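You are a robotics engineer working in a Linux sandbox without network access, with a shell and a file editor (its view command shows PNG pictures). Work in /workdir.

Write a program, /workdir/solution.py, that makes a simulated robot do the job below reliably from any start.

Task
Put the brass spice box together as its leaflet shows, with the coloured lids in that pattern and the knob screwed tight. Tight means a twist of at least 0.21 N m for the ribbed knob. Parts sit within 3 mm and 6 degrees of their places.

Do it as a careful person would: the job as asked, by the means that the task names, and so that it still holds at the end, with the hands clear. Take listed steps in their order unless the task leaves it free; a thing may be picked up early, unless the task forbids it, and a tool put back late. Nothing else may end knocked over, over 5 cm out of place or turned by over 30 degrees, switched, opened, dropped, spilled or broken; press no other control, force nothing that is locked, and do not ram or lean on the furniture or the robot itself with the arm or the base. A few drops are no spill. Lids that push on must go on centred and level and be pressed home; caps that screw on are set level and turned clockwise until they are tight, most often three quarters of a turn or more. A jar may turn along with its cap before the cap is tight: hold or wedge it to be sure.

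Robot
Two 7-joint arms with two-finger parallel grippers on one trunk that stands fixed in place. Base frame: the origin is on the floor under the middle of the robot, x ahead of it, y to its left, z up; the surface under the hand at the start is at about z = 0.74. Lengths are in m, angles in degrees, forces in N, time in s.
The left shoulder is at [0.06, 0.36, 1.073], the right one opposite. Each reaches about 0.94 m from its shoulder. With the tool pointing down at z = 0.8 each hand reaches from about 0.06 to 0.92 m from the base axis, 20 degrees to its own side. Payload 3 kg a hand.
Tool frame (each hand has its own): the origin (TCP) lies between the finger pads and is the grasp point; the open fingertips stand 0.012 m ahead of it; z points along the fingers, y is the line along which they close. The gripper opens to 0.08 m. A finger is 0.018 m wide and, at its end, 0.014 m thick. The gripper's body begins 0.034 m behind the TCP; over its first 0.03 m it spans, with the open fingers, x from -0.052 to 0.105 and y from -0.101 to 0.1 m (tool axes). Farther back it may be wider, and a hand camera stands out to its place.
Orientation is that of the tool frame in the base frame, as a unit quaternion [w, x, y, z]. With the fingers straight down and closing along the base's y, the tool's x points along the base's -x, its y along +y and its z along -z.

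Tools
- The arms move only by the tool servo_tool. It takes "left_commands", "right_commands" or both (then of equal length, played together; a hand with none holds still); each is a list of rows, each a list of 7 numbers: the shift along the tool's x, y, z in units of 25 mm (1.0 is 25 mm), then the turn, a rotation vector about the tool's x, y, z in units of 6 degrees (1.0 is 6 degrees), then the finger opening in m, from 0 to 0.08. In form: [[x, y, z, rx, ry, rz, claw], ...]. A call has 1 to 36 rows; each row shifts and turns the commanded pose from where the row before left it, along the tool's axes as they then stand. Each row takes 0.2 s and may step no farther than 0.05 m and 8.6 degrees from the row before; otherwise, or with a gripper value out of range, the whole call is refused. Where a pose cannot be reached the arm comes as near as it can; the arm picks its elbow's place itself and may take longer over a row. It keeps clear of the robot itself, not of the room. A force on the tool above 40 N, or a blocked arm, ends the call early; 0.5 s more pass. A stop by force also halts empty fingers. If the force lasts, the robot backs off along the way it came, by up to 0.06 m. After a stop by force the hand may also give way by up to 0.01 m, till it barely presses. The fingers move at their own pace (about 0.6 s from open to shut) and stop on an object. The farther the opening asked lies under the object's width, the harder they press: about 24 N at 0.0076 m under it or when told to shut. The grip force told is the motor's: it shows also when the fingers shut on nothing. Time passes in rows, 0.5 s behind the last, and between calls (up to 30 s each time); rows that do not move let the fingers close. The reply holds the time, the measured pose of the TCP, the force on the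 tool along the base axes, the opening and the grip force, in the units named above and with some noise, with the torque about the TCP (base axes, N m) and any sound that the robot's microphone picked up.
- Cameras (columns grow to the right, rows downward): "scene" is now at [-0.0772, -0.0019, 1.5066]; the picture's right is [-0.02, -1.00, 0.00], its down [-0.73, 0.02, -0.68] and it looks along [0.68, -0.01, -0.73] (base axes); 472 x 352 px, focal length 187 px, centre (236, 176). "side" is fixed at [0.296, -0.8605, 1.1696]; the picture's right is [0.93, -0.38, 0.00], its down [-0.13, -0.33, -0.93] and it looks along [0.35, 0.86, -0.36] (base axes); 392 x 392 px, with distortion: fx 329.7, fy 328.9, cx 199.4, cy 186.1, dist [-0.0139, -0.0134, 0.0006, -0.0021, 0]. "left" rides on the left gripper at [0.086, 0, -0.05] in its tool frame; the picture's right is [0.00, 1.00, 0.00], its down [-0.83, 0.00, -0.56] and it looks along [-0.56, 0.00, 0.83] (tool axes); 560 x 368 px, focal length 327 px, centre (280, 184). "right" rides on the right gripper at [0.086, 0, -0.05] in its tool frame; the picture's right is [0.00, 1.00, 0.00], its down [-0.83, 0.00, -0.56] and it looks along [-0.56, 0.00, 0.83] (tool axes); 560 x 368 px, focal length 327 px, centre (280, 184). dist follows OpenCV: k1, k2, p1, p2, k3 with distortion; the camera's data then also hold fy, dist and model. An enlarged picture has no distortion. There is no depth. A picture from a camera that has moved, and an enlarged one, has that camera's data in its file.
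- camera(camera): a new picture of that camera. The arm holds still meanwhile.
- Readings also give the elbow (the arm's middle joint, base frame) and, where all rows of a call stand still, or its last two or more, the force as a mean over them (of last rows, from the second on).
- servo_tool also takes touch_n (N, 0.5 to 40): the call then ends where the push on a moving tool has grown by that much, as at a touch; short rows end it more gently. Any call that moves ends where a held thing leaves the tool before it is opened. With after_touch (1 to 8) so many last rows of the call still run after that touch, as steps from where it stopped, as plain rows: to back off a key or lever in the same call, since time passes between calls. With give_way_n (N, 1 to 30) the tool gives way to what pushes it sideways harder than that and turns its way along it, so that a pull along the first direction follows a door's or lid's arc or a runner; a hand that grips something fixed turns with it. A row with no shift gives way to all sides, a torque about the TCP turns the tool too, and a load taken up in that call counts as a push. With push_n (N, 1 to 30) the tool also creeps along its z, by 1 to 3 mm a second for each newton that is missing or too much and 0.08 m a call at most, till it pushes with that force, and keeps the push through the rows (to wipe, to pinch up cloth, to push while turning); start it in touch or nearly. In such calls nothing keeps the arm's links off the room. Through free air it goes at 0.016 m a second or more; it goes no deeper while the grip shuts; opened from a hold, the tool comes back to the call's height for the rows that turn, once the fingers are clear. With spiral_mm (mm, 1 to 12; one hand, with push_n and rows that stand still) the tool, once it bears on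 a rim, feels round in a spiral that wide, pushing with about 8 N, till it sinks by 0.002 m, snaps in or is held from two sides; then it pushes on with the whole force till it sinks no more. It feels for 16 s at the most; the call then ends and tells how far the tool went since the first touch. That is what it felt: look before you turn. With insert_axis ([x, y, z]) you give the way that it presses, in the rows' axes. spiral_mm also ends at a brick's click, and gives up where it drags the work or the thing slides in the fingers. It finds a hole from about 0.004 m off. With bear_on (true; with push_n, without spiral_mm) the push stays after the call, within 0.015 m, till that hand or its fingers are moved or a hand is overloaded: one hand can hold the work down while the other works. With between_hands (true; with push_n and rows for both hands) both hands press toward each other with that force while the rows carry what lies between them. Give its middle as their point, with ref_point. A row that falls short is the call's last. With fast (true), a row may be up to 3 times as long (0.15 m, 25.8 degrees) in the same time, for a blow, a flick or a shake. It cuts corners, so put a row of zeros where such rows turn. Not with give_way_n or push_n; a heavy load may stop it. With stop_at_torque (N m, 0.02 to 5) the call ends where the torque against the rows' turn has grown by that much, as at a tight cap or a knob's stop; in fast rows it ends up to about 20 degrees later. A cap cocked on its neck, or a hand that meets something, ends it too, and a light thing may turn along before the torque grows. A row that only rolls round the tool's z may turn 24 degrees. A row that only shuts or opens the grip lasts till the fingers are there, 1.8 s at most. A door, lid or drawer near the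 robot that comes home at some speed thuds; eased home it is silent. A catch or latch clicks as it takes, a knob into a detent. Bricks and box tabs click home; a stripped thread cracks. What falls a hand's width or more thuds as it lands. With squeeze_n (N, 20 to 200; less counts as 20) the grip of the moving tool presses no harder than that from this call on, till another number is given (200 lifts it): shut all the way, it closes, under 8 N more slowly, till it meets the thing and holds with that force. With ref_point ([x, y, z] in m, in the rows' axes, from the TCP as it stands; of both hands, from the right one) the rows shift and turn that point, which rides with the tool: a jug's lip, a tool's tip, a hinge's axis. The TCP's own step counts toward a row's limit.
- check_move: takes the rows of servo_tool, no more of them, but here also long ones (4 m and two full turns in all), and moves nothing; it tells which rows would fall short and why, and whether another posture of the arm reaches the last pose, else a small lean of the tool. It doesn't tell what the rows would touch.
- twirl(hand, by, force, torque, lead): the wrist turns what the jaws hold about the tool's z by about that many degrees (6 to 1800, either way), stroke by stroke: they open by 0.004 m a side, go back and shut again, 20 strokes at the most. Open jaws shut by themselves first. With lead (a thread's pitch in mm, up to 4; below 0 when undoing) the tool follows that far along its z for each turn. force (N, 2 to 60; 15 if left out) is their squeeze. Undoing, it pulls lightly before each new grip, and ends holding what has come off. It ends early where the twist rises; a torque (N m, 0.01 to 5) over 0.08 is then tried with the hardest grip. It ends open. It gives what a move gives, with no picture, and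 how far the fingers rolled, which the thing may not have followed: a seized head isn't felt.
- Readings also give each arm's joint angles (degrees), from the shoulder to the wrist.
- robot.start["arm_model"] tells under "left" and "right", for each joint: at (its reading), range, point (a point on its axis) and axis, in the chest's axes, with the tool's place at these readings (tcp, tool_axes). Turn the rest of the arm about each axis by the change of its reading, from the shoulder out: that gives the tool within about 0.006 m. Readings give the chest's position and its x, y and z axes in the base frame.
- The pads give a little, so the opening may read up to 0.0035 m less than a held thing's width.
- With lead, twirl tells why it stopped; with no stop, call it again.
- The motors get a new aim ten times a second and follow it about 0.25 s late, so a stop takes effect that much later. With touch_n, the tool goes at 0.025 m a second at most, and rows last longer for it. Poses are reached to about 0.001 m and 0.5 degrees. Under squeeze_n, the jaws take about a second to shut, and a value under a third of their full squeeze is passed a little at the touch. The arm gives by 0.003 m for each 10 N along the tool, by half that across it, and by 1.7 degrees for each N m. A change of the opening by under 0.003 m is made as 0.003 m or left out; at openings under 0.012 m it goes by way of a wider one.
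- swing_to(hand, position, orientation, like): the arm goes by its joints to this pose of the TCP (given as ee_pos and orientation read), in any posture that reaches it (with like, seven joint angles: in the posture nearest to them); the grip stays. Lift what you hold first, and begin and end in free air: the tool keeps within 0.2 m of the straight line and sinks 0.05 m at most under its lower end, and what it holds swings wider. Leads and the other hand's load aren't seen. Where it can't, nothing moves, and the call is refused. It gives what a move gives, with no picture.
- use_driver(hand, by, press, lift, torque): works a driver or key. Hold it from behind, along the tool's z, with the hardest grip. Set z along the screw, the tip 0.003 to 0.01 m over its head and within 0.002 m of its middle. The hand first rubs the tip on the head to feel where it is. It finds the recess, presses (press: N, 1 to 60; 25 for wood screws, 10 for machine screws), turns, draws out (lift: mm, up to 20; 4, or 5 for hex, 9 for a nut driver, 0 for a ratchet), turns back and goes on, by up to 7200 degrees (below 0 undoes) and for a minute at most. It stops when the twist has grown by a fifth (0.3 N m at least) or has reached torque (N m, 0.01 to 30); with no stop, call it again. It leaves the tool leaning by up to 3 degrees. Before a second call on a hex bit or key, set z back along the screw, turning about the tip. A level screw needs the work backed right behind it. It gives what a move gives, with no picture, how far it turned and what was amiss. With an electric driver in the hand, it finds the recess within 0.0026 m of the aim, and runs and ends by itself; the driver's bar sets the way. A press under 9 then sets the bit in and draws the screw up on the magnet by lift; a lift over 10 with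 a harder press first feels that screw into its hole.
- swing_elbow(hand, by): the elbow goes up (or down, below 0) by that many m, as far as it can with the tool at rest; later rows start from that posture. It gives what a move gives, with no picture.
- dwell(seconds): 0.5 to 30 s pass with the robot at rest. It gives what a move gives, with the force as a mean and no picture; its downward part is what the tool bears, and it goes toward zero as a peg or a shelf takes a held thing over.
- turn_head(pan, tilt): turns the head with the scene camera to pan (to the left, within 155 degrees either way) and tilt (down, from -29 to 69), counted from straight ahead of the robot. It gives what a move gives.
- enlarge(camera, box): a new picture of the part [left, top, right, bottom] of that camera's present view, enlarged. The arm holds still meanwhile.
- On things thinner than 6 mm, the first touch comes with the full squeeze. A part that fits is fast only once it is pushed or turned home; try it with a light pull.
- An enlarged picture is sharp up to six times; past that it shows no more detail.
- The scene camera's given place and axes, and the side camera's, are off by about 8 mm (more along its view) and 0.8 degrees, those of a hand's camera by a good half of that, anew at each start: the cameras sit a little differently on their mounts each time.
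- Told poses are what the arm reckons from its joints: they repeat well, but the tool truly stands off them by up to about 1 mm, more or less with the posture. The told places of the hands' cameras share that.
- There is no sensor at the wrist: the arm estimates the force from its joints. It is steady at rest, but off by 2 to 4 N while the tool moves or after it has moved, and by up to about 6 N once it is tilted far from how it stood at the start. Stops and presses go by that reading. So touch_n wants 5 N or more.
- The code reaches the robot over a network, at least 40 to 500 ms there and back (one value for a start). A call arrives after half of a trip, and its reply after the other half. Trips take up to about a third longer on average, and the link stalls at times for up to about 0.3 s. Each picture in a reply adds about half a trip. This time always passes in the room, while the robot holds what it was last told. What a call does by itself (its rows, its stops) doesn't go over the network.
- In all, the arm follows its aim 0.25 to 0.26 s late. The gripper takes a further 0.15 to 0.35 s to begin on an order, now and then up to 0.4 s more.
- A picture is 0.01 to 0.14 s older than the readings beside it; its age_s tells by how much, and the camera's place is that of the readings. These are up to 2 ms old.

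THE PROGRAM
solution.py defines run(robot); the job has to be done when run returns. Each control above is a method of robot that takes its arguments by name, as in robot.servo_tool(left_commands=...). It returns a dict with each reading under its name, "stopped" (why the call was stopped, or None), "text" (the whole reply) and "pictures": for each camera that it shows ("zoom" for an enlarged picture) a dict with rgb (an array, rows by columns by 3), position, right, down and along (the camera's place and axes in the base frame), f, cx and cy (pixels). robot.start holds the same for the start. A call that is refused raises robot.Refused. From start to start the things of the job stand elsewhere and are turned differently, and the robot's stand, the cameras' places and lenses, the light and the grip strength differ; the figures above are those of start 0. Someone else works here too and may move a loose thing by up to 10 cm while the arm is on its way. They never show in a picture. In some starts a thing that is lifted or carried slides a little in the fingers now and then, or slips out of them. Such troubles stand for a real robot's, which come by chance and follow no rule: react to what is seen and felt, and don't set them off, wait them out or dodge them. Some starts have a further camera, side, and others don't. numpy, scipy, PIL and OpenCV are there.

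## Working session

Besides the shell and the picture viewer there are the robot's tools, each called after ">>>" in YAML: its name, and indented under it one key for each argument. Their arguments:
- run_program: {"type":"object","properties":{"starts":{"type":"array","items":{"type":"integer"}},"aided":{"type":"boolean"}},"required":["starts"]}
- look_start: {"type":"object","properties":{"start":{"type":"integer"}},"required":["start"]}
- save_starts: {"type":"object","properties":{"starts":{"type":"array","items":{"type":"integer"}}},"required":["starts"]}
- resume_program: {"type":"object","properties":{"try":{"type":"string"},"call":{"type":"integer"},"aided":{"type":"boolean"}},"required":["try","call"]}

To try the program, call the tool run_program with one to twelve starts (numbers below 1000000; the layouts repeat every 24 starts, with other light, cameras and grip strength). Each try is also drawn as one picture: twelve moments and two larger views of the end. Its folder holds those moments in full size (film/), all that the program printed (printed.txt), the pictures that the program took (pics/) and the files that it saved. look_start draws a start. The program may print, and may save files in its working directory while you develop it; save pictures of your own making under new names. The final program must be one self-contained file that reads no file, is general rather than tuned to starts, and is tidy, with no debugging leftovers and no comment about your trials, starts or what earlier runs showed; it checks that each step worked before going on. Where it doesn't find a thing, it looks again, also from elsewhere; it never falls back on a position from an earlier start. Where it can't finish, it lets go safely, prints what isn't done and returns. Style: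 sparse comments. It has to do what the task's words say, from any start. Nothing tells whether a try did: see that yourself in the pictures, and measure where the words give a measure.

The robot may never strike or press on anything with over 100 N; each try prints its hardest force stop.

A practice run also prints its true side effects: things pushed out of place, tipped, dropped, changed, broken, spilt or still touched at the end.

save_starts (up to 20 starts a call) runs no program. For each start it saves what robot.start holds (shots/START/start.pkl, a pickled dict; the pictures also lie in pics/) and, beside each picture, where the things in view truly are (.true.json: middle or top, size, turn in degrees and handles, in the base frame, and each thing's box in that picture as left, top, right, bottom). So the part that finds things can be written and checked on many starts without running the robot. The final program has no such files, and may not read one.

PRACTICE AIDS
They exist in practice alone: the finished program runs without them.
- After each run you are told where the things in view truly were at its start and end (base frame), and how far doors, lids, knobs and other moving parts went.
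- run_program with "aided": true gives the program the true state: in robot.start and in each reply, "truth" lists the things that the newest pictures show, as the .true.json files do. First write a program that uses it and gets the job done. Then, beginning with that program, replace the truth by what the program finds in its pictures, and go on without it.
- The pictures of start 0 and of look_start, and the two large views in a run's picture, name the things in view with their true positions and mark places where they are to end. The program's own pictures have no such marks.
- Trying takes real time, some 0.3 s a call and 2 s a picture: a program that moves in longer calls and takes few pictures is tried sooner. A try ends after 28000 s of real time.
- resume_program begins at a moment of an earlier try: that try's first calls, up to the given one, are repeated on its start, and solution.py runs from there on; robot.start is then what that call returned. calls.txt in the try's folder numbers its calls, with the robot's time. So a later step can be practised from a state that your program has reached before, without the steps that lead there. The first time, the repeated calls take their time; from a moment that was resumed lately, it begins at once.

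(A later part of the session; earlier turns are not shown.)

```bash
cd /workdir/dev/src; cat 30_find.py 35_fallen.py
```

```text
@dataclass(frozen=True)
class Board:
    """A leaflet on its stand: its foot runs from the right corner to the left one, and it leans back."""
    right: np.ndarray
    left: np.ndarray

    SLOPE, LENGTH, DEPTH = 60, 0.31, 0.195

    @property
    def width(self):
        return gap(self.left, self.right)

    @property
    def axes(self):
        """Rows: backward, leftward, upward."""
        x, y = (self.left - self.right) / self.width
        return np.array([[y, -x, 0], [x, y, 0], [0, 0, 1]])

    def face(self, leftward, upward):
        back, rise = unit(self.SLOPE)
        return np.r_[self.right, TABLE] + np.stack([upward * back, leftward, upward * rise], -1) @ self.axes

    def corners(self, margin):
        across = (-margin, self.width + margin)
        plate = np.r_[self.right, TABLE] + box_corners((-margin, self.DEPTH + margin), across, [0.0]) @ self.axes
        return np.vstack([plate, self.face(np.array(across), np.full(2, self.LENGTH))])

    def distance(self, points):
        back, left, up = np.moveaxis((points - np.r_[self.right, TABLE]) @ self.axes.T, -1, 0)
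        cos, sin = unit(self.SLOPE)
        front = np.maximum(up * cos - back * sin, up - self.LENGTH * sin)
        beside = np.abs(left - self.width / 2) - self.width / 2
        return np.where((front > 0) & (beside > 0), np.hypot(front, beside), np.maximum(front, beside))


def seen_mean(pictures, colour, points):
    """The mean strength of a colour at the points, over the pictures that show them."""
    total, count = 0, 0
    for picture in pictures:
        pixels = picture.project(points)
        clear = picture.sample(picture.clear, pixels) > 0.99
        total, count = total + clear * picture.sample(picture.colours[colour], pixels), count + clear
    return total / np.maximum(count, 1), count > 0


def find_boards(pictures):
    """Looks for long straight lines where paper meets the table."""
    xs, ys = np.arange(0.6, 1.0, 0.002), np.arange(-0.9, 0.7, 0.004)
    paper, seen = seen_mean(pictures, "white", box_corners(xs, ys, [TABLE]).reshape(len(xs), len(ys), 3))
    evidence = np.where(seen & np.roll(seen, 4, 0), np.roll(paper, -1, 0) - np.roll(paper, 3, 0) - 0.3, -0.02)
    boards, widest = [], 115
    while len(boards) < 3:
        best = (12, None, None)
        for slope in np.arange(-0.3, 0.3, 0.01):
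            rows = np.arange(-150, len(xs) + 150)[:, None] + np.round(slope * ys / 0.002).astype(int)
            inside = (rows >= 4) & (rows < len(xs) - 1)
            sums = np.cumsum(np.where(inside, evidence[rows * inside, np.arange(len(ys))], -1), 1)
            gains = sums - minimum_filter1d(sums, widest, origin=widest // 2, mode="nearest")
            line, last = np.unravel_index(gains.argmax(), gains.shape)
            if gains[line, last] > best[0]:
                first = last + 1 - sums[line, last::-1][:widest].argmin()
                best = (gains[line, last], rows[line, [first, last]], [first, last])
        if best[1] is None:
            break
        right, left = np.c_[xs[best[1]] - 0.002, ys[best[2]] + [-0.002, 0.002]]
        boards.append(Board(right, left))
        evidence[:, (ys > right[1] - 0.08) & (ys < left[1] + 0.08)] = -1
    return [board for board in boards if is_printed(pictures, board)]


def is_printed(pictures, board):
    spots = board.face(*np.meshgrid(np.arange(0, board.width, 0.004), np.arange(0.01, 0.2, 0.004)))
    inks = [seen_mean(pictures, colour, spots) for colour in ("orange", "red", "green", "blue")]
    return sum(ink.sum() / max(seen.sum(), 1) for ink, seen in inks) > 0.004


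def read_pattern(pictures, boards):
    """The lids' colours in the leaflet's view from above, anticlockwise from the right, or None."""
    pattern, best = None, 0.08
    dots = (0.020 * unit(np.arange(6) * 60) * [-1, 1])[:, None] + 0.005 * unit(np.arange(6) * 60)
    for board, picture in itertools.product(boards, pictures):
        middles = box_corners(np.arange(0.0, board.width, 0.002), np.arange(0.025, 0.07, 0.002), [0])[:, :2]
        spots = board.face(*np.moveaxis(middles[:, None, None] + dots, -1, 0))
        around = board.face(*np.moveaxis(middles[:, None] + 0.041 * unit(np.arange(12) * 30), -1, 0))
        red, blue = (picture.sample(c, picture.project(spots)).mean(-1) for c in picture.chroma())
        inks = np.array([red + 0.5 * blue, -red - 0.3 * blue, blue])
        order = np.argsort(-inks, axis=-1)
        ranked = np.take_along_axis(inks, order, -1)
        apart = (np.sort(np.hstack(order[..., :2]), axis=1) == np.arange(6)).all(1)
        paper = picture.sample(picture.colours["white"], picture.project(around)).mean(1)
        merit = (ranked[..., 1] - ranked[..., 2]).min(0) * apart * picture.shows(spots).all((1, 2)) * (paper > 0.6)
        if merit.max(initial=0) > best:
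            best = merit.max()
            pairs = order[:, merit.argmax(), :2]
            pattern = [LID_COLOURS[1 + np.argwhere(pairs == dot)[0, 0]] for dot in range(6)]
    return pattern


def marks_of(kind, colour):
    """Rings that tell a part: (colour, radius, height on the near side, height on the far side, weight)."""
    brass = "brass"
    return {
        "tin": [(brass, 0.087, 0.015, 0.025, 0.4), (brass, 0.06, 0.01, 0.01, 0.3), (brass, 0.03, 0.01, 0.01, 0.3),
                (brass, 0.106, 0.0, 0.031, -0.9)],
        "rim": [(brass, 0.092, 0.028, 0.028, 1.0), (brass, 0.106, 0.0, 0.031, -0.9)],
        "cover": [(brass, 0.091, 0.037, 0.037, 0.8), (brass, 0.006, 0.046, 0.046, 0.2), (brass, 0.106, 0.0, 0.039, -0.7),
                  (brass, 0.05, 0.039, 0.039, -0.5)],
        "cup": [(brass, 0.018, 0.004, 0.033, 0.7), (brass, 0.009, 0.017, 0.017, 0.3), (brass, 0.0255, 0.0, 0.034, -0.8),
                ("navy", 0.034, 0.0, 0.0, -0.35)],
        "lid": [(colour, 0.0175, 0.009, 0.009, 0.45), (colour, 0.013, 0.010, 0.010, 0.2), (brass, 0.003, 0.017, 0.017, 0.35),
                (colour, 0.026, 0.004, 0.009, -0.7), (colour, 0.003, 0.017, 0.017, -0.2 * (colour != "white"))],
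        "washer": [("orange", 0.0125, 0.006, 0.006, 0.6), ("orange", 0.008, 0.006, 0.006, 0.4),
                   ("orange", 0.021, 0.0, 0.006, -0.8), ("orange", 0.001, 0.006, 0.006, -0.2)],
        "knob": [(brass, 0.0115, 0.017, 0.023, 0.6), (brass, 0.002, 0.027, 0.027, 0.4), (brass, 0.0195, 0.004, 0.026, -0.9),
                 ("navy", 0.028, 0.0, 0.0, -0.35)],
    }[kind]


def likeness(picture, kind, colour, feet):
    """How much the picture looks like the part at each of the feet, and how much of the part it would show."""
    toward = picture.eye[:2] - feet[:, :2]
    score, shown = np.zeros(len(feet)), []
    for name, radius, near, far, weight in marks_of(kind, colour):
        circle = ring(radius, 0, 6 if radius < 0.005 else 16 if radius < 0.04 else 32)
        points = feet[:, None] + circle
        points[..., 2] += np.where(toward @ circle[:, :2].T > 0, near, far)
        pixels = picture.project(points)
        clear = picture.sample(picture.clear, pixels) > 0.99
        score += weight * (picture.sample(picture.colours[name], pixels) * clear).sum(1) / np.maximum(clear.sum(1), 1)
        shown.append(clear.mean(1))
    large = SHAPES[kind].radius > 0.05
    return score, ramp(np.mean(shown, 0), 0.3, 0.8) if large else ramp(np.min(shown, 0), 0.45, 0.9)


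def candidates(pictures, kind, colour, low, high, z=TABLE):
    """The places within a rectangle that look most like the part, best first."""
    shape = SHAPES[kind]
    step = 0.006 if shape.radius > 0.05 else 0.003
    feet = box_corners(np.arange(low[0], high[0], step), np.arange(low[1], high[1], step), [z])
    name, radius, near, _, _ = marks_of(kind, colour)[0]
    probes = feet[:, None] + ring(radius, near, 5)
    strength, seen = seen_mean(pictures, name, probes)
    feet = feet[strength.sum(1) > 0.35 * np.maximum(seen.sum(1), 1)]
    if not len(feet):
        return []
    scores, weights = np.moveaxis([likeness(picture, kind, colour, feet) for picture in pictures], 1, 0)
    merit = (scores * weights).sum(0) / np.maximum(weights.sum(0), 0.6)
    found = []
    while merit.max() > 0.3:
        best = merit.argmax()
        found.append(Part(kind, colour, pose(feet[best]), merit[best]))
        merit[np.linalg.norm(feet - feet[best], axis=1) < 1.5 * shape.radius] = 0
    return found


def find_clutter(pictures):
    """Posts that stand for whatever coloured things are left in the pictures."""
    xs, ys, zs = np.arange(0.25, 1.0, 0.012), np.arange(-0.66, 0.6, 0.012), TABLE + np.arange(0.004, 0.06, 0.01)
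    columns = box_corners(xs, ys, zs).reshape(-1, len(zs), 3)
    heights = np.cumprod(seen_mean(pictures, "any", columns)[0] > 0.7, axis=1).sum(1)
    return [Part("post", "", pose(column[height - 1])) for column, height in zip(columns, heights) if height]


def edge_maps(picture, known):
    """For each of eight directions, how clear an edge lies nearby that no known part accounts for."""
    unexplained = picture.clear.copy()
    for part in known:
        points, tangents = visible_outline(picture, part, [other for other in known if other is not part])
        strokes = np.stack([points - 0.003 * tangents, points + 0.003 * tangents], 1)
        for ends in picture.project(placed(strokes, part.pose)):
            cv2.line(unexplained, *ends.astype(int).tolist(), 0.3, 3)
    down, right = np.gradient(picture.rgb, axis=(0, 1))
    strengths = np.array([np.linalg.norm(x * right + y * down, axis=2) for x, y in unit(np.arange(8) * 22.5)])
    strengths = np.maximum(strengths - np.roll(strengths, 4, 0), 0)
    strengths = (unexplained * strengths / (strengths + 10)).astype(np.float32)
    return np.array([cv2.GaussianBlur(cv2.dilate(strength, np.ones((3, 3))), (0, 0), 1.5) for strength in strengths])


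def edge_merit(picture, maps, part, shifts):
    points, tangents = visible_outline(picture, part, ())
    stride = max(2, len(points) // 60)
    pixels, normals = image_normals(picture, points[::stride], tangents[::stride], part.pose)
    moves = np.round(picture.project(part.middle + shifts) - picture.project(part.middle)).astype(int)
    _, height, width = maps.shape
    directions = np.round(heading(normals.T) / 22.5).astype(int) % 8
    starts = directions * height * width + pixels.astype(int) @ [1, width]
    return maps.take(starts[:, None] + moves @ [1, width], mode="clip").sum(0) / (len(starts) + 10)


def leans_up_to(most, step):
    for lean in range(0, most + 1, step):
        count = int(360 / step * np.sin(np.radians(lean))) + 1
        yield from lean * unit(np.arange(count) * 360 / count)


def around_middle(part, middle, lean):
    return part.moved(backed(pose(middle, 0, lean), -part.shape.height / 2))


def rocked(part, step):
    """The part as it is, and leaning by a step to each of six sides."""
    turns = [turn_of(part.pose) @ turn_of(pose((0, 0, 0), 0, step * side)) for side in unit(np.arange(6) * 60)]
    return [part] + [around_middle(part, part.middle, pose_from(part.middle, turn, 0)[4:]) for turn in turns]


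def flipped(part):
    return around_middle(part, part.middle, (part.lean - 180) * unit(heading(part.pose[4:])))


def engraving(pictures, cup, others):
    """How strongly the pictures show fine dark lines on the band next to a cup's mouth."""
    lines = []
    for picture in pictures:
        points, _ = visible_outline(picture, replace(cup, kind="band"), others)
        dark = cv2.morphologyEx(np.log(picture.rgb.sum(2) + 30), cv2.MORPH_BLACKHAT, np.ones((5, 5)))
        lines.extend(picture.sample(dark, picture.project(placed(points, cup.pose))))
    return sum(lines) / (len(lines) + 10)


def is_reversed(pictures, part, others):
    return part.kind == "cup" and engraving(pictures, flipped(part), others) > engraving(pictures, part, others) + 0.01


def find_fallen(pictures, missing, spots, known):
    """Searches for a part in any attitude, with its lowest point level with one of the spots."""
    def best_shift(part, shifts):
        merit = sum(edge_merit(picture, edges, part, shifts) for picture, edges in zip(pictures, maps))
        return replace(part, pose=shifted(part.pose, shifts[merit.argmax()]), score=merit.max())

    def credit(part):
        points = placed(ring(0.9 * shape.radius - 0.002, shape.waist), part.pose)
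        colours = (part.colour, "brass") if part.kind == "lid" and part.lean > 60 else (part.colour,)
        coloured = sum(seen_mean(pictures, colour, points)[0].mean() for colour in colours) > 0.35
        apart = all(np.linalg.norm(part.middle - other.middle) > 0.012 for other in known if other.shape.radius < 0.05)
        return part.score * (coloured and apart)

    shape, maps, trials = missing.shape, [edge_maps(picture, known) for picture in pictures], []
    step, most = {"cover": (5, 25), "washer": (18, 90)}.get(missing.kind, (18, 180))
    cells = np.unique((spots - spots.min(0)) // 0.037, axis=0, return_inverse=True)[1].ravel()
    for cell, lean in itertools.product(range(cells.max() + 1), leans_up_to(most, step)):
        middles = spots[cells == cell] + [0, 0, shape.depth(shape.height / 2, np.hypot(*lean))]
        trials.append(best_shift(around_middle(missing, middles.mean(0), lean), middles - middles.mean(0)))
    for keep, fineness in ((90, 0.55), (40, 0.35), (24, 0.2)):
        shifts = fineness * box_corners(*[np.linspace(-0.012, 0.012, 7)] * 3)
        trials = [max((best_shift(near, shifts) for near in rocked(part, fineness * step)), key=lambda near: near.score)
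                  for part in sorted(trials, key=credit, reverse=True)[:keep]]
    for keep in (12, 6, 3, 1):
        trials = sorted((refine_jointly(pictures, part, known, FREE) for part in trials), key=credit, reverse=True)[:keep]
    best = replace(trials[0], score=credit(trials[0]))
    return flipped(best) if best.lean > most or is_reversed(pictures, best, known) else best


def find_patches(pictures, ignored):
    """The places on the table where a coloured patch stands out the most."""
    spots = box_corners(*(np.arange(low, high, 0.006) for low, high in zip(*WORKSPACE)), [TABLE + 0.008])
    rings = (("any", 0.006, 1.0), ("any", 0.035, -0.6), ("navy", 0.035, -0.6))
    merit = sum(weight * seen_mean(pictures, colour, spots[:, None] + ring(radius, 0, 6))[0].mean(1)
                for colour, radius, weight in rings)
    for thing in ignored:
        merit[np.linalg.norm(spots[:, :2] - thing.xy, axis=1) < 0.02] = 0
    while merit.max() > 0.4:
        near = np.linalg.norm(spots - spots[merit.argmax()], axis=1)
        yield spots[(near < 0.025) & (merit > merit.max() - 0.15)].mean(0)
        merit[near < 0.04] = 0


def spots_around(centre, radius, levels):
    line = np.arange(-radius, radius, 0.0025)
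    spots = box_corners(line, line, levels)
    return spots[np.hypot(spots[:, 0], spots[:, 1]) < radius] + [centre[0], centre[1], 0]
```

```bash
cd /workdir/dev/src; cat 40_calibrate.py 45_clear.py 50_arm.py 60_bench.py
```

```text
MOUNT_UNITS = np.array([0.001] * 3 + [np.radians(0.1)] * 3)
MOUNT_PRIOR = np.array([0.3] * 3 + [0.6] * 3)


def softened(misses, slack):
    return np.sign(misses) * slack * np.sqrt(np.log1p((misses / slack) ** 2))


def adjust(pictures, tins, mount, rounds):
    """Fits the camera's mount and one pose of the tin to all pictures, beginning from one pose per picture."""
    def unpack(values):
        return values[:6] * MOUNT_UNITS, pose([*values[6:8] / 1000, TABLE], values[8])

    def misses(values):
        mount, p = unpack(values)
        edges = np.concatenate([m.weights * m.misses(p, mount) for m in matches])
        return np.r_[softened(edges, slack), MOUNT_PRIOR * values[:6]]

    guess = np.r_[mount / MOUNT_UNITS, np.mean([tin.xy for tin in tins], 0) * 1000, tins[0].pose[3]]
    for window, slack in rounds:
        matches = [m for m in (match_edges(picture, tin, (), window) for picture, tin in zip(pictures, tins)) if m]
        if len(matches) < 3:
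            return mount, replace(tins[0], score=0.0)
        guess = least_squares(misses, guess, max_nfev=8).x
        mount, p = unpack(guess)
        tins = [tins[0].moved(p)] * len(pictures)
        for picture in pictures:
            picture.set_mount(mount)
    return mount, replace(tins[0], score=np.mean([np.mean(m.weights * (np.abs(m.misses(p)) < 0.8)) for m in matches]))


def calibrate(pictures, tin):
    """Solves for a camera's mounting error from pictures of the tin taken from several sides."""
    trials = []
    for ahead in np.linspace(-0.018, 0.018, 7):
        mount = np.array([0, 0, ahead, 0, 0, 0])
        for picture in pictures:
            picture.set_mount(mount)
        start = turn_tin(pictures[1], tin)
        tins = [slide(picture, slide(picture, start, (), 0.018), (), 0.003) for picture in pictures]
        trials.append(adjust(pictures, tins, mount, ((3.0, 3.0), (3.0, 1.0), (2.0, 0.6))))
    mount, tin = max(trials, key=lambda trial: trial[1].score)
    for picture in pictures:
        picture.set_mount(mount)
    return adjust(pictures, [tin] * len(pictures), mount, ((3.0, 1.0), (2.0, 0.5), (1.5, 0.4), (1.5, 0.4)))


def shell(xs, ys, zs, spacing):
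    """Points on the faces of a box."""
    points = box_corners(*(np.linspace(*span, int(abs(span[1] - span[0]) / spacing) + 2) for span in (xs, ys, zs)))
    return points[((points == points.min(0)) | (points == points.max(0))).any(1)]


HAND_BODY = np.vstack([shell((-0.022, 0.022), (-0.102, 0.102), (-0.06, -0.034), 0.02),
                       shell((-0.032, 0.032), (-0.102, 0.102), (-0.10, -0.075), 0.035),
                       shell((-0.052, -0.03), (-0.018, 0.018), (-0.088, -0.042), 0.025),
                       shell((0.068, 0.106), (-0.018, 0.018), (-0.088, -0.045), 0.025),
                       *(ring(0.055, z, 12) for z in (-0.12, -0.16, -0.2, -0.25))])
FOREARM = np.array([[x, y, 0.05 - 0.4 * abs(x)] for x in np.arange(-0.04, 0.14, 0.02) for y in np.linspace(-0.1, 0.1, 13)])
SIGHT_LINE = np.linspace((0.086, 0.0, -0.05), (0.025, 0.0, 0.005), 6)


def hand_points(opening):
    inner = opening / 2
    finger = np.vstack([shell((-0.009, 0.009), (inner, inner + 0.0136), (-0.007, FINGERTIP), 0.008),
                        shell((-0.0105, 0.0105), (inner + 0.01, inner + 0.026), (-0.034, -0.022), 0.015)])
    return np.vstack([finger, finger * [1, -1, 1], HAND_BODY])


def underside(p):
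    """The height of the lowest point of the hand's body."""
    return p[2] + (HAND_BODY @ tool_axes(p)[2]).min()


def disc(radius, height):
    return np.vstack([ring(r, height, int(r / 0.002) + 1) for r in np.linspace(0, radius, int(radius / 0.012) + 2)])


def hull_of(part, margin):
    top = max([inner.pose[2] + inner.shape.height for inner in part.contents] + [part.shape.height])
    rim = min(top, 0.062 if part.contents else GLASS_TOP)
    radius = part.shape.radius + margin
    return part.pose[:3] + np.vstack([ring(radius, 0), ring(radius, rim + margin), ring(0.016, top + margin)])


def tubes_of(part):
    """A part as upright tubes: (x, y, inner radius, outer radius, top)."""
    x, y, z = part.pose[:3]
    tubes = {"tin": [(0.089, 0.097, 0.031), (-1, 0.097, SEAT_TOP)],
             "lid": [(-1, 0.0215, 0.010), (-1, 0.0065, 0.020)],
             "cover": [(-1, 0.0975, GLASS_TOP), (-1, 0.011, BOSS_TOP), (-1, 0.004, 0.067)]}
    return [(x, y, inner, outer, z + top) for inner, outer, top in
            tubes.get(part.kind, [(-1, part.shape.radius, part.shape.height)])]


def clearance(points, poses, parts, boards):
    """For each pose of the tool, the least distance (up to 0.03 m) from its points to the parts and leaflets."""
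    least = np.full(len(poses), 0.03)
    tubes = np.array([tube for part in parts for tube in tubes_of(part)]).reshape(-1, 5)
    for index, p in enumerate(poses):
        world = p[:3] + points @ tool_axes(p).T
        low = world[world[:, 2] < tubes[:, 4].max(initial=0) + 0.03]
        x, y, inner, outer, top = tubes[np.hypot(*(tubes[:, :2] - p[:2]).T) < tubes[:, 3] + 0.25].T[..., None]
        radius = np.hypot(low[:, 0] - x, low[:, 1] - y)
        beside, above = np.maximum(inner - radius, radius - outer), low[:, 2] - top
        away = np.where((beside > 0) & (above > 0), np.hypot(beside, above), np.maximum(beside, above))
        least[index] = min(away.min(initial=0.03), underside(p) - TABLE, *(board.distance(world).min() for board in boards))
    return least


class Mishap(Exception):
    """Something did not go as planned."""


def path_through(poses, step, turn=8.4):
    path = [poses[0]]
    for goal in poses[1:]:
        change = goal - path[-1]
        count = int(max(np.linalg.norm(change[:3]) / step, (abs(change[3]) + np.hypot(*change[4:])) / turn)) + 1
        path += list(path[-1] + change * np.arange(1, count + 1)[:, None] / count)
    return path


def frame_of(p):
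    return np.vstack([np.c_[turn_of(p), p[:3]], [0, 0, 0, 1]])


def pose_of(frame, near_yaw):
    return pose_from(frame[:3, 3], frame[:3, :3], near_yaw)


class Grip:
    """How a part sits between the fingers."""

    def __init__(self, part, tool):
        self.part = part
        self.frame = np.linalg.inv(frame_of(tool)) @ frame_of(pose(part.pose[:3], tool[3], part.pose[4:]))
        self.seeming = None

    def part_at(self, tool):
        return self.part.moved(pose_of(frame_of(tool) @ self.frame, tool[3]))

    def tool_for(self, foot, yaw):
        return pose_of(frame_of(pose(foot, yaw)) @ np.linalg.inv(self.frame), yaw)

    def points(self):
        """The part's underside in the tool's axes."""
        return (self.frame[:3, 3] + disc(self.part.shape.radius, 0) @ self.frame[:3, :3].T) @ DOWN

    def remember(self, picture):
        """Notes how the part looks in this grip, so that only changes count later."""
        seen = fit_held(picture, self.part_at(picture.tool))
        self.seeming = np.linalg.inv(frame_of(picture.tool)) @ frame_of(seen.pose) if seen.score > 0.5 else self.frame

    def follow(self, picture):
        """Takes up a slide or a swing in the fingers that is larger than the noise of the fit."""
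        if self.seeming is None:
            return
        tool = frame_of(picture.tool)
        expected = pose_of(tool @ self.seeming, picture.tool[3])
        seen = fit_held(picture, self.part.moved(expected))
        change = seen.pose - expected
        swung = np.hypot(*change[:2]) > 0.003 or np.hypot(*change[4:]) > 7
        if seen.score > 0.4 and (swung or abs(change[2]) > 0.002):
            change *= [swung, swung, 1, 0, swung, swung]
            seeming = np.linalg.inv(tool) @ frame_of(expected + change)
            self.frame, self.seeming = seeming @ np.linalg.inv(self.seeming) @ self.frame, seeming


class Arm:
    FLANGE, WRIST_OFFSET, STRETCH = 0.207, 0.088, 0.7194
    ROLL_RANGE = (-194, 104)

    def __init__(self, robot, side, readings):
        self.robot, self.side, self.readings = robot, side, readings
        self.sign = 1 if side == "left" else -1
        self.shoulder = np.array([0.06, 0.36 * self.sign, 1.073])
        self.parking = pose((0.4, 0.45 * self.sign, 1.05))
        self.claw = min(self.read("opening"), 0.08)
        self.mount, self.tint = np.zeros(6), None
        self.grip = self.gripped_at = self.gripped_from = None

    def read(self, name):
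        return self.readings[f"{self.side}_{name}"]

    def call(self, name, **arguments):
        try:
            reply = getattr(self.robot, name)(**arguments)
        except self.robot.Refused as refusal:
            self.readings.update(self.robot.dwell(seconds=0.5))
            raise Mishap(f"the robot refused a call: {refusal}") from refusal
        self.readings.update(reply)
        return reply

    @property
    def pose(self):
        w, x, y, z = self.read("orientation")
        position = np.array(self.read("ee_pos"))
        near_yaw = self.bearing(position) + self.sign * self.read("joint angles")[6]
        return pose_from(position, Rotation.from_quat([x, y, z, w]).as_matrix() @ DOWN, near_yaw)

    def points(self):
        hand = hand_points(self.read("opening"))
        return np.vstack([hand, self.grip.points()]) if self.grip else hand

    def bearing(self, p):
        return heading(p[:2] - self.shoulder[:2])

    def wrist(self, p):
        """The pose of the wrist, which hangs low when the hand is tilted outward."""
        along = tool_axes(p)[:, 2]
        flange = p[:3] - self.FLANGE * along
        outward = np.cross(along, np.cross(flange - self.shoulder, along))
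        return pose(flange - self.WRIST_OFFSET * outward / np.linalg.norm(outward), self.bearing(p))

    def slack(self, p):
        """How much farther the arm could stretch from this pose."""
        return self.STRETCH - np.linalg.norm(self.wrist(p)[:3] - self.shoulder)

    def roll(self, p):
        """About where the last joint stands at this pose."""
        outward = (p[:3] - self.shoulder) @ turn_of(p)
        plain = p[3] - self.bearing(p)
        return self.sign * (plain + wrap(-heading(outward) - plain))

    def yaws(self, p, spacing):
        low, high = sorted(self.bearing(p) + self.sign * np.array(self.ROLL_RANGE))
        return np.arange(low - 30, high + 30, spacing)

    def reaches(self, p, slack=0.01):
        return self.slack(p) > slack and self.ROLL_RANGE[0] < self.roll(p) < self.ROLL_RANGE[1]

    def rows(self, path):
        rows = []
        for start, end in zip(path, path[1:]):
            axes = tool_axes(start)
            turn = Rotation.from_matrix(axes.T @ tool_axes(end)).as_rotvec(degrees=True)
            rows.append(np.r_[(end - start)[:3] @ axes / 0.025, turn / 6, self.claw].tolist())
        return rows

    def can_pass(self, poses):
        rows = self.rows(path_through([self.pose, *poses], 0.12, 25))
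        return len(rows) <= 36 and "fall short" not in self.call("check_move", **{f"{self.side}_commands": rows})["text"]

    def play(self, rows, **options):
        """Returns why the arm stopped, if it did."""
        stopped = None
        while rows and not stopped:
            stopped = self.call("servo_tool", **{f"{self.side}_commands": rows[:36]}, **options)["stopped"]
            rows = rows[36:]
        if self.grip and ("left the tool" in (stopped or "") or self.read("opening") < 0.6 * self.grip.part.grip_width):
            part, self.grip = self.grip.part, None
            raise Mishap(f"the {part} slipped out of the fingers")
        return stopped

    def move(self, *poses, step=0.04, **options):
        return self.play(self.rows(path_through([self.pose, *poses, poses[-1]], step)), **options)

    def go(self, *poses, step=0.04):
        stopped = self.move(*poses, step=step)
        if stopped or self.miss(poses[-1]) > 0.012:
            raise Mishap(f"the {self.side} arm fell short: {stopped}")

    def miss(self, goal):
        """The distance to a pose, with a degree counted as a millimetre."""
        return np.linalg.norm((goal - self.pose) / POSE_UNITS) / 1000

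    def settle(self, goal, within=0.0005):
        for _ in range(3):
            if self.miss(goal) > within:
                self.go(goal, step=0.015)

    def feel(self, goal, force=7):
        """Moves slowly to the goal or to a touch, and returns how far it stays off."""
        for touch in (force, force + 3):
            if not self.move(goal, step=0.004, touch_n=touch) or np.linalg.norm((goal - self.pose)[:3]) < 0.003:
                break
        return np.linalg.norm((goal - self.pose)[:3])

    def still(self, count, **options):
        return self.play([[0.0] * 6 + [self.claw]] * count, **options)

    def press_down(self, force, count, **options):
        self.still(count, push_n=force, insert_axis=(-tool_axes(self.pose)[2]).tolist(), **options)

    def twist(self, angle, step, lead=0.0, **options):
        """Rolls the hand, clockwise as seen from above, after a small step ahead."""
        count = int(abs(angle) / step) + 1
        rows = [[0, 0, lead / 0.025, 0, 0, 0]] + [[0, 0, 0, 0, 0, angle / count / 6]] * count + [[0] * 6]
        return self.play([[*map(float, row), self.claw] for row in rows], **options)

    def set_claw(self, opening, **options):
        if opening != self.claw:
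            self.claw, self.grip = opening, None
            self.still(2, **options)

    def close_on(self, part, **options):
        self.gripped_at, self.gripped_from = self.pose, self.claw
        self.set_claw(0.0, **options)
        if abs(self.read("opening") + 0.0015 - part.grip_width) > 0.0035:
            raise Mishap(f"the fingers did not close on the {part}")

    def look(self):
        shot = self.call("camera", camera=self.side)["pictures"][self.side]
        picture = Picture(shot, self.pose, self.read("opening"), self.mount, self.tint)
        self.tint = picture.tint
        return picture


FOOT_HEIGHTS = {"cup": TIN_FLOOR, "lid": 0.032, "cover": TIN_SHOULDER, "washer": TIN_SHOULDER + BOSS_TOP,
                "knob": TIN_SHOULDER + BOSS_TOP + 0.006}


def steps_for(pattern):
    """The parts in the leaflet's order, each at its place in the tin's frame."""
    order = [("cup", "brass", seat) for seat in SEATS]
    order += [("lid", colour, seat) for colour, seat in zip(["white", *pattern], SEATS)]
    order += [("cover", "brass", SEATS[0]), ("washer", "orange", SEATS[0]), ("knob", "brass", SEATS[0])]
    return [Part(kind, colour, pose([*seat, FOOT_HEIGHTS[kind]])) for kind, colour, seat in order]


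def alike(part, other):
    return (part.kind, part.colour) == (other.kind, other.colour)


def is_shadow(thing, part):
    """Whether a thing is just a post that stands for this part."""
    return thing.kind == "post" and gap(thing.xy, part.middle) < part.shape.radius + 0.025


class Bench:
    """What is known of the things on the table."""

    def __init__(self):
        self.tin = self.steps = self.ground = None
        self.boards, self.loose, self.clutter, self.foreign, self.mistaken = [], [], [], [], []
        self.overview = []

    @property
    def todo(self):
        return [step for step in self.steps if step not in self.tin.contents]

    @property
    def missing(self):
        """One of each sort of part that is neither fitted nor seen to stand on the table."""
        lacking = Counter(map(str, self.todo)) - Counter(map(str, self.loose))
        return list({str(step): step for step in self.todo if str(step) in lacking}.values())

    def things(self, but=None):
        if self.tin is None:
            return []
        fitted = [self.tin.holding(step) for step in self.tin.contents if step is not but]
        return [part for part in (self.tin, *fitted, *self.loose, *self.clutter) if part is not but]

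    def room(self, points, poses, but=None):
        return clearance(points, poses, self.things(but), self.boards)

    def read_leaflet(self, pictures):
        self.boards = find_boards(pictures)
        pattern = read_pattern(pictures, self.boards)
        if pattern is None:
            raise Mishap("the leaflet cannot be read")
        self.steps = steps_for(pattern)

    def find_tin(self, pictures):
        found = candidates(pictures, "tin", "brass", *WORKSPACE)
        if not found:
            raise Mishap("the tin is not in view")
        self.tin = found[0]

    def place_tin(self, seen):
        self.tin = seen.moved([*seen.xy, TABLE, *seen.pose[3:]])

    def follow_tin(self, pictures):
        """Makes sure of the tin's pose, and finds it again if it was moved."""
        def best_view(tin):
            return max(pictures, key=lambda p: p.shows(hull_of(tin, 0)).mean() - np.linalg.norm(p.eye - tin.pose[:3]))

        fits = [locate(best_view(self.tin), self.tin, (), 0.004)]
        if fits[0].score < 0.45:
            top = self.tin.outermost()
            found = candidates(pictures, top.kind, "brass", top.xy - 0.15, top.xy + 0.15, top.pose[2])
            for tin in [self.tin] + [self.tin.at(spot.xy) for spot in found[:3]]:
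                fits.append(locate(best_view(tin), turn_tin(best_view(tin), tin), (), 0.003))
        best = max(fits, key=lambda tin: tin.score + 0.05 * (tin is fits[0]))
        if best.score < 0.3:
            raise Mishap("the tin is not in view")
        self.place_tin(best)

    def strikes(self, part):
        return sum(alike(part, other) and gap(part.xy, other.xy) < 0.012 for other in self.mistaken)

    def is_foreign(self, part):
        """Whether something that is not of this kit stood here from the beginning."""
        return any(gap(part.xy, post.xy) < 0.012 for post in self.foreign)

    def take_stock(self, pictures):
        """Finds the parts that still lie on the table."""
        def blank(corners):
            for picture in pictures:
                picture.blank(corners)

        for corners in [board.corners(0.002) for board in self.boards] + [hull_of(self.tin, 0.002)]:
            blank(corners)
        wanted = Counter((step.kind, step.colour) for step in self.todo)
        self.loose = []
        for group in ([key for key in wanted if key[0] == "cover"], [key for key in wanted if key[0] != "cover"]):
            found = [part for key in group for part in candidates(pictures, *key, *WORKSPACE)]
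            for part in found:
                part.score -= 0.4 * self.is_foreign(part) + 0.25 * self.strikes(part)
            for part in sorted(found, key=lambda part: -part.score):
                taken = any(gap(part.xy, other.xy) < 0.7 * (part.shape.radius + other.shape.radius) for other in self.loose)
                if wanted[part.kind, part.colour] and part.score > 0.5 and not taken:
                    wanted[part.kind, part.colour] -= 1
                    self.loose.append(part)
            for part in self.loose:
                blank(hull_of(part, 0.004))
        self.overview, self.clutter = pictures, find_clutter(pictures)
        if not self.foreign and not self.missing:
            self.foreign = self.clutter
        if self.ground is None:
            feet = np.vstack([hull_of(part, -0.01)[:, :2] for part in (self.tin, *self.loose)])
            self.ground = cv2.convexHull(feet.astype(np.float32))

    def off_ground(self, xy):
        """How far a place lies outside the stretch of table on which the kit was laid out."""
        return max(0.0, -cv2.pointPolygonTest(self.ground, (float(xy[0]), float(xy[1])), True))

    def reconsider(self):
        """Gives the things that were ruled out another chance."""
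        self.foreign, self.mistaken = [], self.mistaken if self.foreign else []

    def known(self):
        return [replace(part, contents=()) for part in self.things() if part.kind != "post"]

    def hiding_places(self, part):
        """Sets of spots on which a fallen part may lie: on the table, in the tin, or on the cover's glass."""
        def on_table(patches):
            return (spots_around(patch, max(0.025, 1.2 * part.shape.radius), [TABLE, TABLE + 0.005]) for patch in patches)

        patches = list(itertools.islice(find_patches(self.overview, self.foreign), 6))
        yield from on_table(patch for patch in patches if self.off_ground(patch) < 0.06)
        if self.tin.outermost().kind == "rim":
            levels = {"cup": (0.004, 0.04), "cover": (0, 0.056)}.get(part.kind, (0.01, 0.046))
            yield spots_around(self.tin.xy, 0.09, TABLE + np.arange(*levels, 0.003))
        for cover in self.things():
            if cover.kind == "cover":
                yield spots_around(cover.xy, 0.09, cover.pose[2] + GLASS_TOP + np.array([0, 0.004, 0.008]))
        yield from on_table(patch for patch in patches if self.off_ground(patch) >= 0.06)

    def claim(self, part):
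        """Takes note of a part that stands on the table after all, or that fell right into its place."""
        if part.lean < 5 and part.pose[2] < TABLE + 0.003 and not self.strikes(part):
            self.loose.append(part.moved(pose([*part.xy, TABLE])))
            self.clutter = [post for post in self.clutter if not is_shadow(post, part)]
            return True
        for step in self.todo:
            in_place = np.abs(part.pose - self.tin.holding(step).pose)[:3].max() < 0.0025 and part.lean < 5
            if in_place and alike(part, step) and step.kind == self.todo[0].kind:
                self.tin.contents += (step,)
                return True
        return False
```

```bash
cd /workdir/dev/src; cat 65_plan.py
```

```text
HOVER, LIFT, STROKE = 0.06, 0.046, 180
TILTS = (0, 8, 16, 24, -8, -16, -24, -32, -40, -46, -52, -55, -58, -61)
MOST_FORWARD, MOST_BACKWARD = 28, -50


def wide_opening(part, across=0.0):
    return part.grip_width + 0.015 + 2 * abs(across)


def release_opening(part):
    return part.grip_width + (0.004 if part.kind == "cup" else 0.009)


def drop(tilt):
    """How far the fingers reach below the TCP."""
    return unit(abs(tilt)) @ (FINGERTIP, 0.009)


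def grasp_pose(part, yaw, tilt=0, aside=0.0, across=0.0):
    """The fingers close along a level line; a tilted hand takes the part with the low corner of its pads."""
    p = pose((0, 0, 0), yaw, tilt * unit(yaw))
    axes = tool_axes(p)
    contact = axes @ [aside + 0.006 * np.clip(-4 * axes[2, 0], -1, 1), across, FINGERTIP]
    return shifted(p, part.pose[:3] + [-contact[0], -contact[1], part.shape.grip_height + drop(tilt)])


def approach(grasp):
    return backed(grasp, HOVER), grasp, raised(grasp, LIFT)


def holds_on(part):
    """Ways to hold a fallen part: the width, the height on its axis, and whether the fingers close along the axis."""
    shape = part.shape
    if part.kind in ("lid", "cover") and part.lean < 50:
        yield shape.grip_width, shape.grip_height + 0.004, False
    if part.kind != "cover":
        yield 2 * shape.radius, shape.waist, False
        yield shape.height, shape.height / 2, True


def righted(part, grasp):
    """The part and the tool after the hand has tilted as far as it can to turn the part upright."""
    yaw = grasp[3]
    tilt = np.clip(grasp[4:] @ unit(yaw) - part.leaning(yaw), MOST_BACKWARD, MOST_FORWARD)
    tool = pose(grasp[:3], yaw, tilt * unit(yaw))
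    return Grip(part, grasp).part_at(tool), tool


def ranked(poses, rooms, ample, costs):
    """The poses that touch nothing, those with more room and less cost first."""
    merits = np.minimum(rooms, ample) * 1000 - costs
    return [poses[index] for index in np.argsort(-merits) if rooms[index] > 0.001]


@dataclass
class Plan:
    arm: Arm
    part: Part
    grasps: list
    receivers: tuple = ()
    across: float = 0.0


class Planner:
    def __init__(self, bench, arms):
        self.bench, self.arms = bench, arms

    def room(self, arm, points, poses, things):
        """For each pose, how far the hand's points and the forearm stay from the things and the table."""
        wrists = np.array([arm.wrist(p) for p in poses]).reshape(-1, 6)
        return np.min([clearance(points, poses, things, self.bench.boards), wrists[:, 2] - 0.05 - TABLE,
                       clearance(FOREARM, wrists, things, ())], 0)

    def way_in(self, arm, opening, poses, things):
        hand = hand_points(opening)
        above = [clearance(hand, [backed(p, back) for p in poses], things, self.bench.boards) for back in (0.025, HOVER)]
        return np.min([self.room(arm, hand, poses, things), *above], 0)

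    def grasps(self, arm, part, tilts=(0,), aside=0.0, across=0.0, things=None):
        """A tilted hand reaches farther, and the arm's model errs on the safe side for it."""
        poses = [grasp_pose(part, yaw, tilt, aside, across)
                 for tilt in tilts for yaw in arm.yaws(part.pose, 7.5 - abs(tilt) / 12)]
        poses = [p for p in poses if arm.reaches(p, 0.01 - 0.0003 * np.hypot(*p[4:]))]
        things = self.bench.things(part) if things is None else things
        blind = clearance(SIGHT_LINE, poses, things, ()) < 0.003
        costs = [0.12 * np.hypot(*p[4:]) + 0.01 * abs(arm.roll(p) + 30) + 300 * max(0.012 - arm.slack(p), 0) for p in poses]
        return ranked(poses, self.way_in(arm, wide_opening(part, across), poses, things), 0.01, 6 * blind + costs)

    def rightings(self, arm, part, height, endwise, opening):
        """Grasps on a fallen part; those that can turn it nearest to upright come first."""
        poses, costs, centre = [], [], part.on_axis(height)
        for yaw in arm.yaws(part.pose, 6):
            askew = abs(np.degrees(np.arcsin(abs(turn_of(part.pose)[:2, 2] @ unit(yaw + 90)))) - 90 * endwise)
            for tilt, rise in itertools.product((MOST_FORWARD, 14, 0, -16, -32, -42, MOST_BACKWARD), (0, 0.004, 0.008)):
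                z = max(centre[2] + rise, part.lowest + drop(tilt) + 0.002)
                grasp = pose([*centre[:2], z], yaw, tilt * unit(yaw))
                if askew < 14 and arm.reaches(grasp):
                    poses.append(grasp)
                    costs.append(0.15 * righted(part, grasp)[0].lean + 0.03 * abs(tilt) + 0.2 * askew + 400 * rise
                                 + 0.01 * abs(arm.roll(grasp) + 45))
        things = [thing for thing in self.bench.things() if not is_shadow(thing, part)]
        return ranked(poses, self.way_in(arm, opening, poses, things), 0.007, costs)

    def fittings(self, arm, step, grip):
        """Poses of the tool that set a held part in its place."""
        foot = self.bench.tin.holding(step).pose[:3]
        poses = [grip.tool_for(foot, yaw) for yaw in arm.yaws(foot, 5)]
        poses = [p for p in poses if arm.reaches(p) and (step.kind != "knob" or arm.reaches(turned(p, -STROKE)))]
        rooms = self.bench.room(hand_points(release_opening(step)), poses)
        midway = -STROKE / 2 if step.kind == "knob" else 0
        return ranked(poses, rooms, 0.005, [0.004 * abs(arm.roll(turned(p, midway)) + 45) for p in poses])

    def best_aside(self, arm, step):
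        """How far off the middle of the pads to hold a part, so that the fingers fit beside its place; or None."""
        best, most = None, 0.0
        for aside in (0.0, 0.004, -0.004) if step.kind == "cup" else (0.0,):
            poses = self.fittings(arm, step, Grip(step, grasp_pose(step, 0, 0, aside)))[:1]
            room = min(self.bench.room(hand_points(release_opening(step)), poses).max(initial=0), 0.004)
            if room > most + 0.0005:
                best, most = aside, room
        return best

    def plans(self, step):
        """Ways to go on: fit a part directly, or else bring one nearer, or else clear what is in its way.

        A part at the edge of reach is taken off the middle, so that one finger draws it in as the jaws close.
        """
        parts = [part for part in self.bench.loose if alike(part, step)]
        asides = {arm: aside for arm in self.arms if (aside := self.best_aside(arm, step)) is not None}
        if not parts or not asides:
            raise Mishap(f"no {step} is in reach of its place" if parts else f"no {step} is to be seen")
        pairs = sorted(itertools.product(self.arms, parts), key=lambda pair: gap(pair[0].shoulder, pair[1].xy))
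        for arm, part in pairs:
            if arm in asides:
                yield Plan(arm, part, self.grasps(arm, part, aside=asides[arm]))
        spare = (0.08 - wide_opening(step)) / 2
        for across, (arm, part) in itertools.product(spare * np.array([0, 0.5, -0.5, 1, -1]), pairs):
            yield Plan(arm, part, self.grasps(arm, part, TILTS, across=across), tuple(asides), across)
        for arm, part in pairs:
            fixed = [thing for thing in self.bench.things(part) if thing not in self.bench.loose]
            for grasp in self.grasps(arm, part, TILTS, things=fixed)[:1]:
                for other in self.bench.loose:
                    if other is not part and self.way_in(arm, wide_opening(part), [grasp], [other]) < 0.004:
                        yield Plan(arm, other, self.grasps(arm, other, TILTS), tuple(self.arms))

    def free_spots(self, arm, grip, tool, receivers):
        """Poses of the tool that set a held part down, well apart from other things and near enough for a receiver."""
        start = grip.part_at(tool).xy
        feet = box_corners(np.arange(0.36, 0.72, 0.02), np.arange(-0.4, 0.41, 0.02), [TABLE])
        footprint, things = disc(grip.part.shape.radius + 0.025, 0), self.bench.things()
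        for foot in sorted(feet, key=lambda foot: gap(foot, start) + 6 * self.bench.off_ground(foot)):
            wanted = gap(foot, grip.part.xy) > 0.07 and any(gap(foot, other.shoulder) < 0.75 for other in receivers)
            if wanted and self.bench.room(footprint, [pose(foot + [0, 0, 0.004])]) > 0.002:
                poses = (grip.tool_for(foot, tool[3] + turn) for turn in sorted(range(-120, 121, 20), key=abs))
                clear = (p for p in poses if arm.reaches(p) and self.way_in(arm, wide_opening(grip.part), [p], things) > 0.005)
                yield from itertools.islice(clear, 1)

    def routes(self, arm, goal):
        """Clear ways from the hand's pose to the goal, the low and direct ones first."""
        start, points, things = arm.pose, arm.points(), self.bench.things()
        needed = min(0.01, *(self.room(arm, points, [start, goal], things) - 0.002))
        for pull, rise in sorted(itertools.product((0, 0.08, 0.18), (0, 0.015, 0.03, 0.05, 0.08, 0.14)), key=sum):
            level = min(start[2], goal[2]) + rise
            ends = [raised(p, max(level - p[2], 0)) for p in (start, goal)]
            inner = [shifted(p, -unit(arm.bearing(p)) * np.clip(gap(p, arm.shoulder) - 0.55, 0, pull)) for p in ends]
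            via = [start, ends[0], *inner, ends[1], goal]
            via = [p for before, p in zip(via, via[1:]) if not np.allclose(before, p)] or [goal]
            if self.room(arm, points, path_through([start, *via], 0.012, 6), things).min() > needed:
                yield via
```

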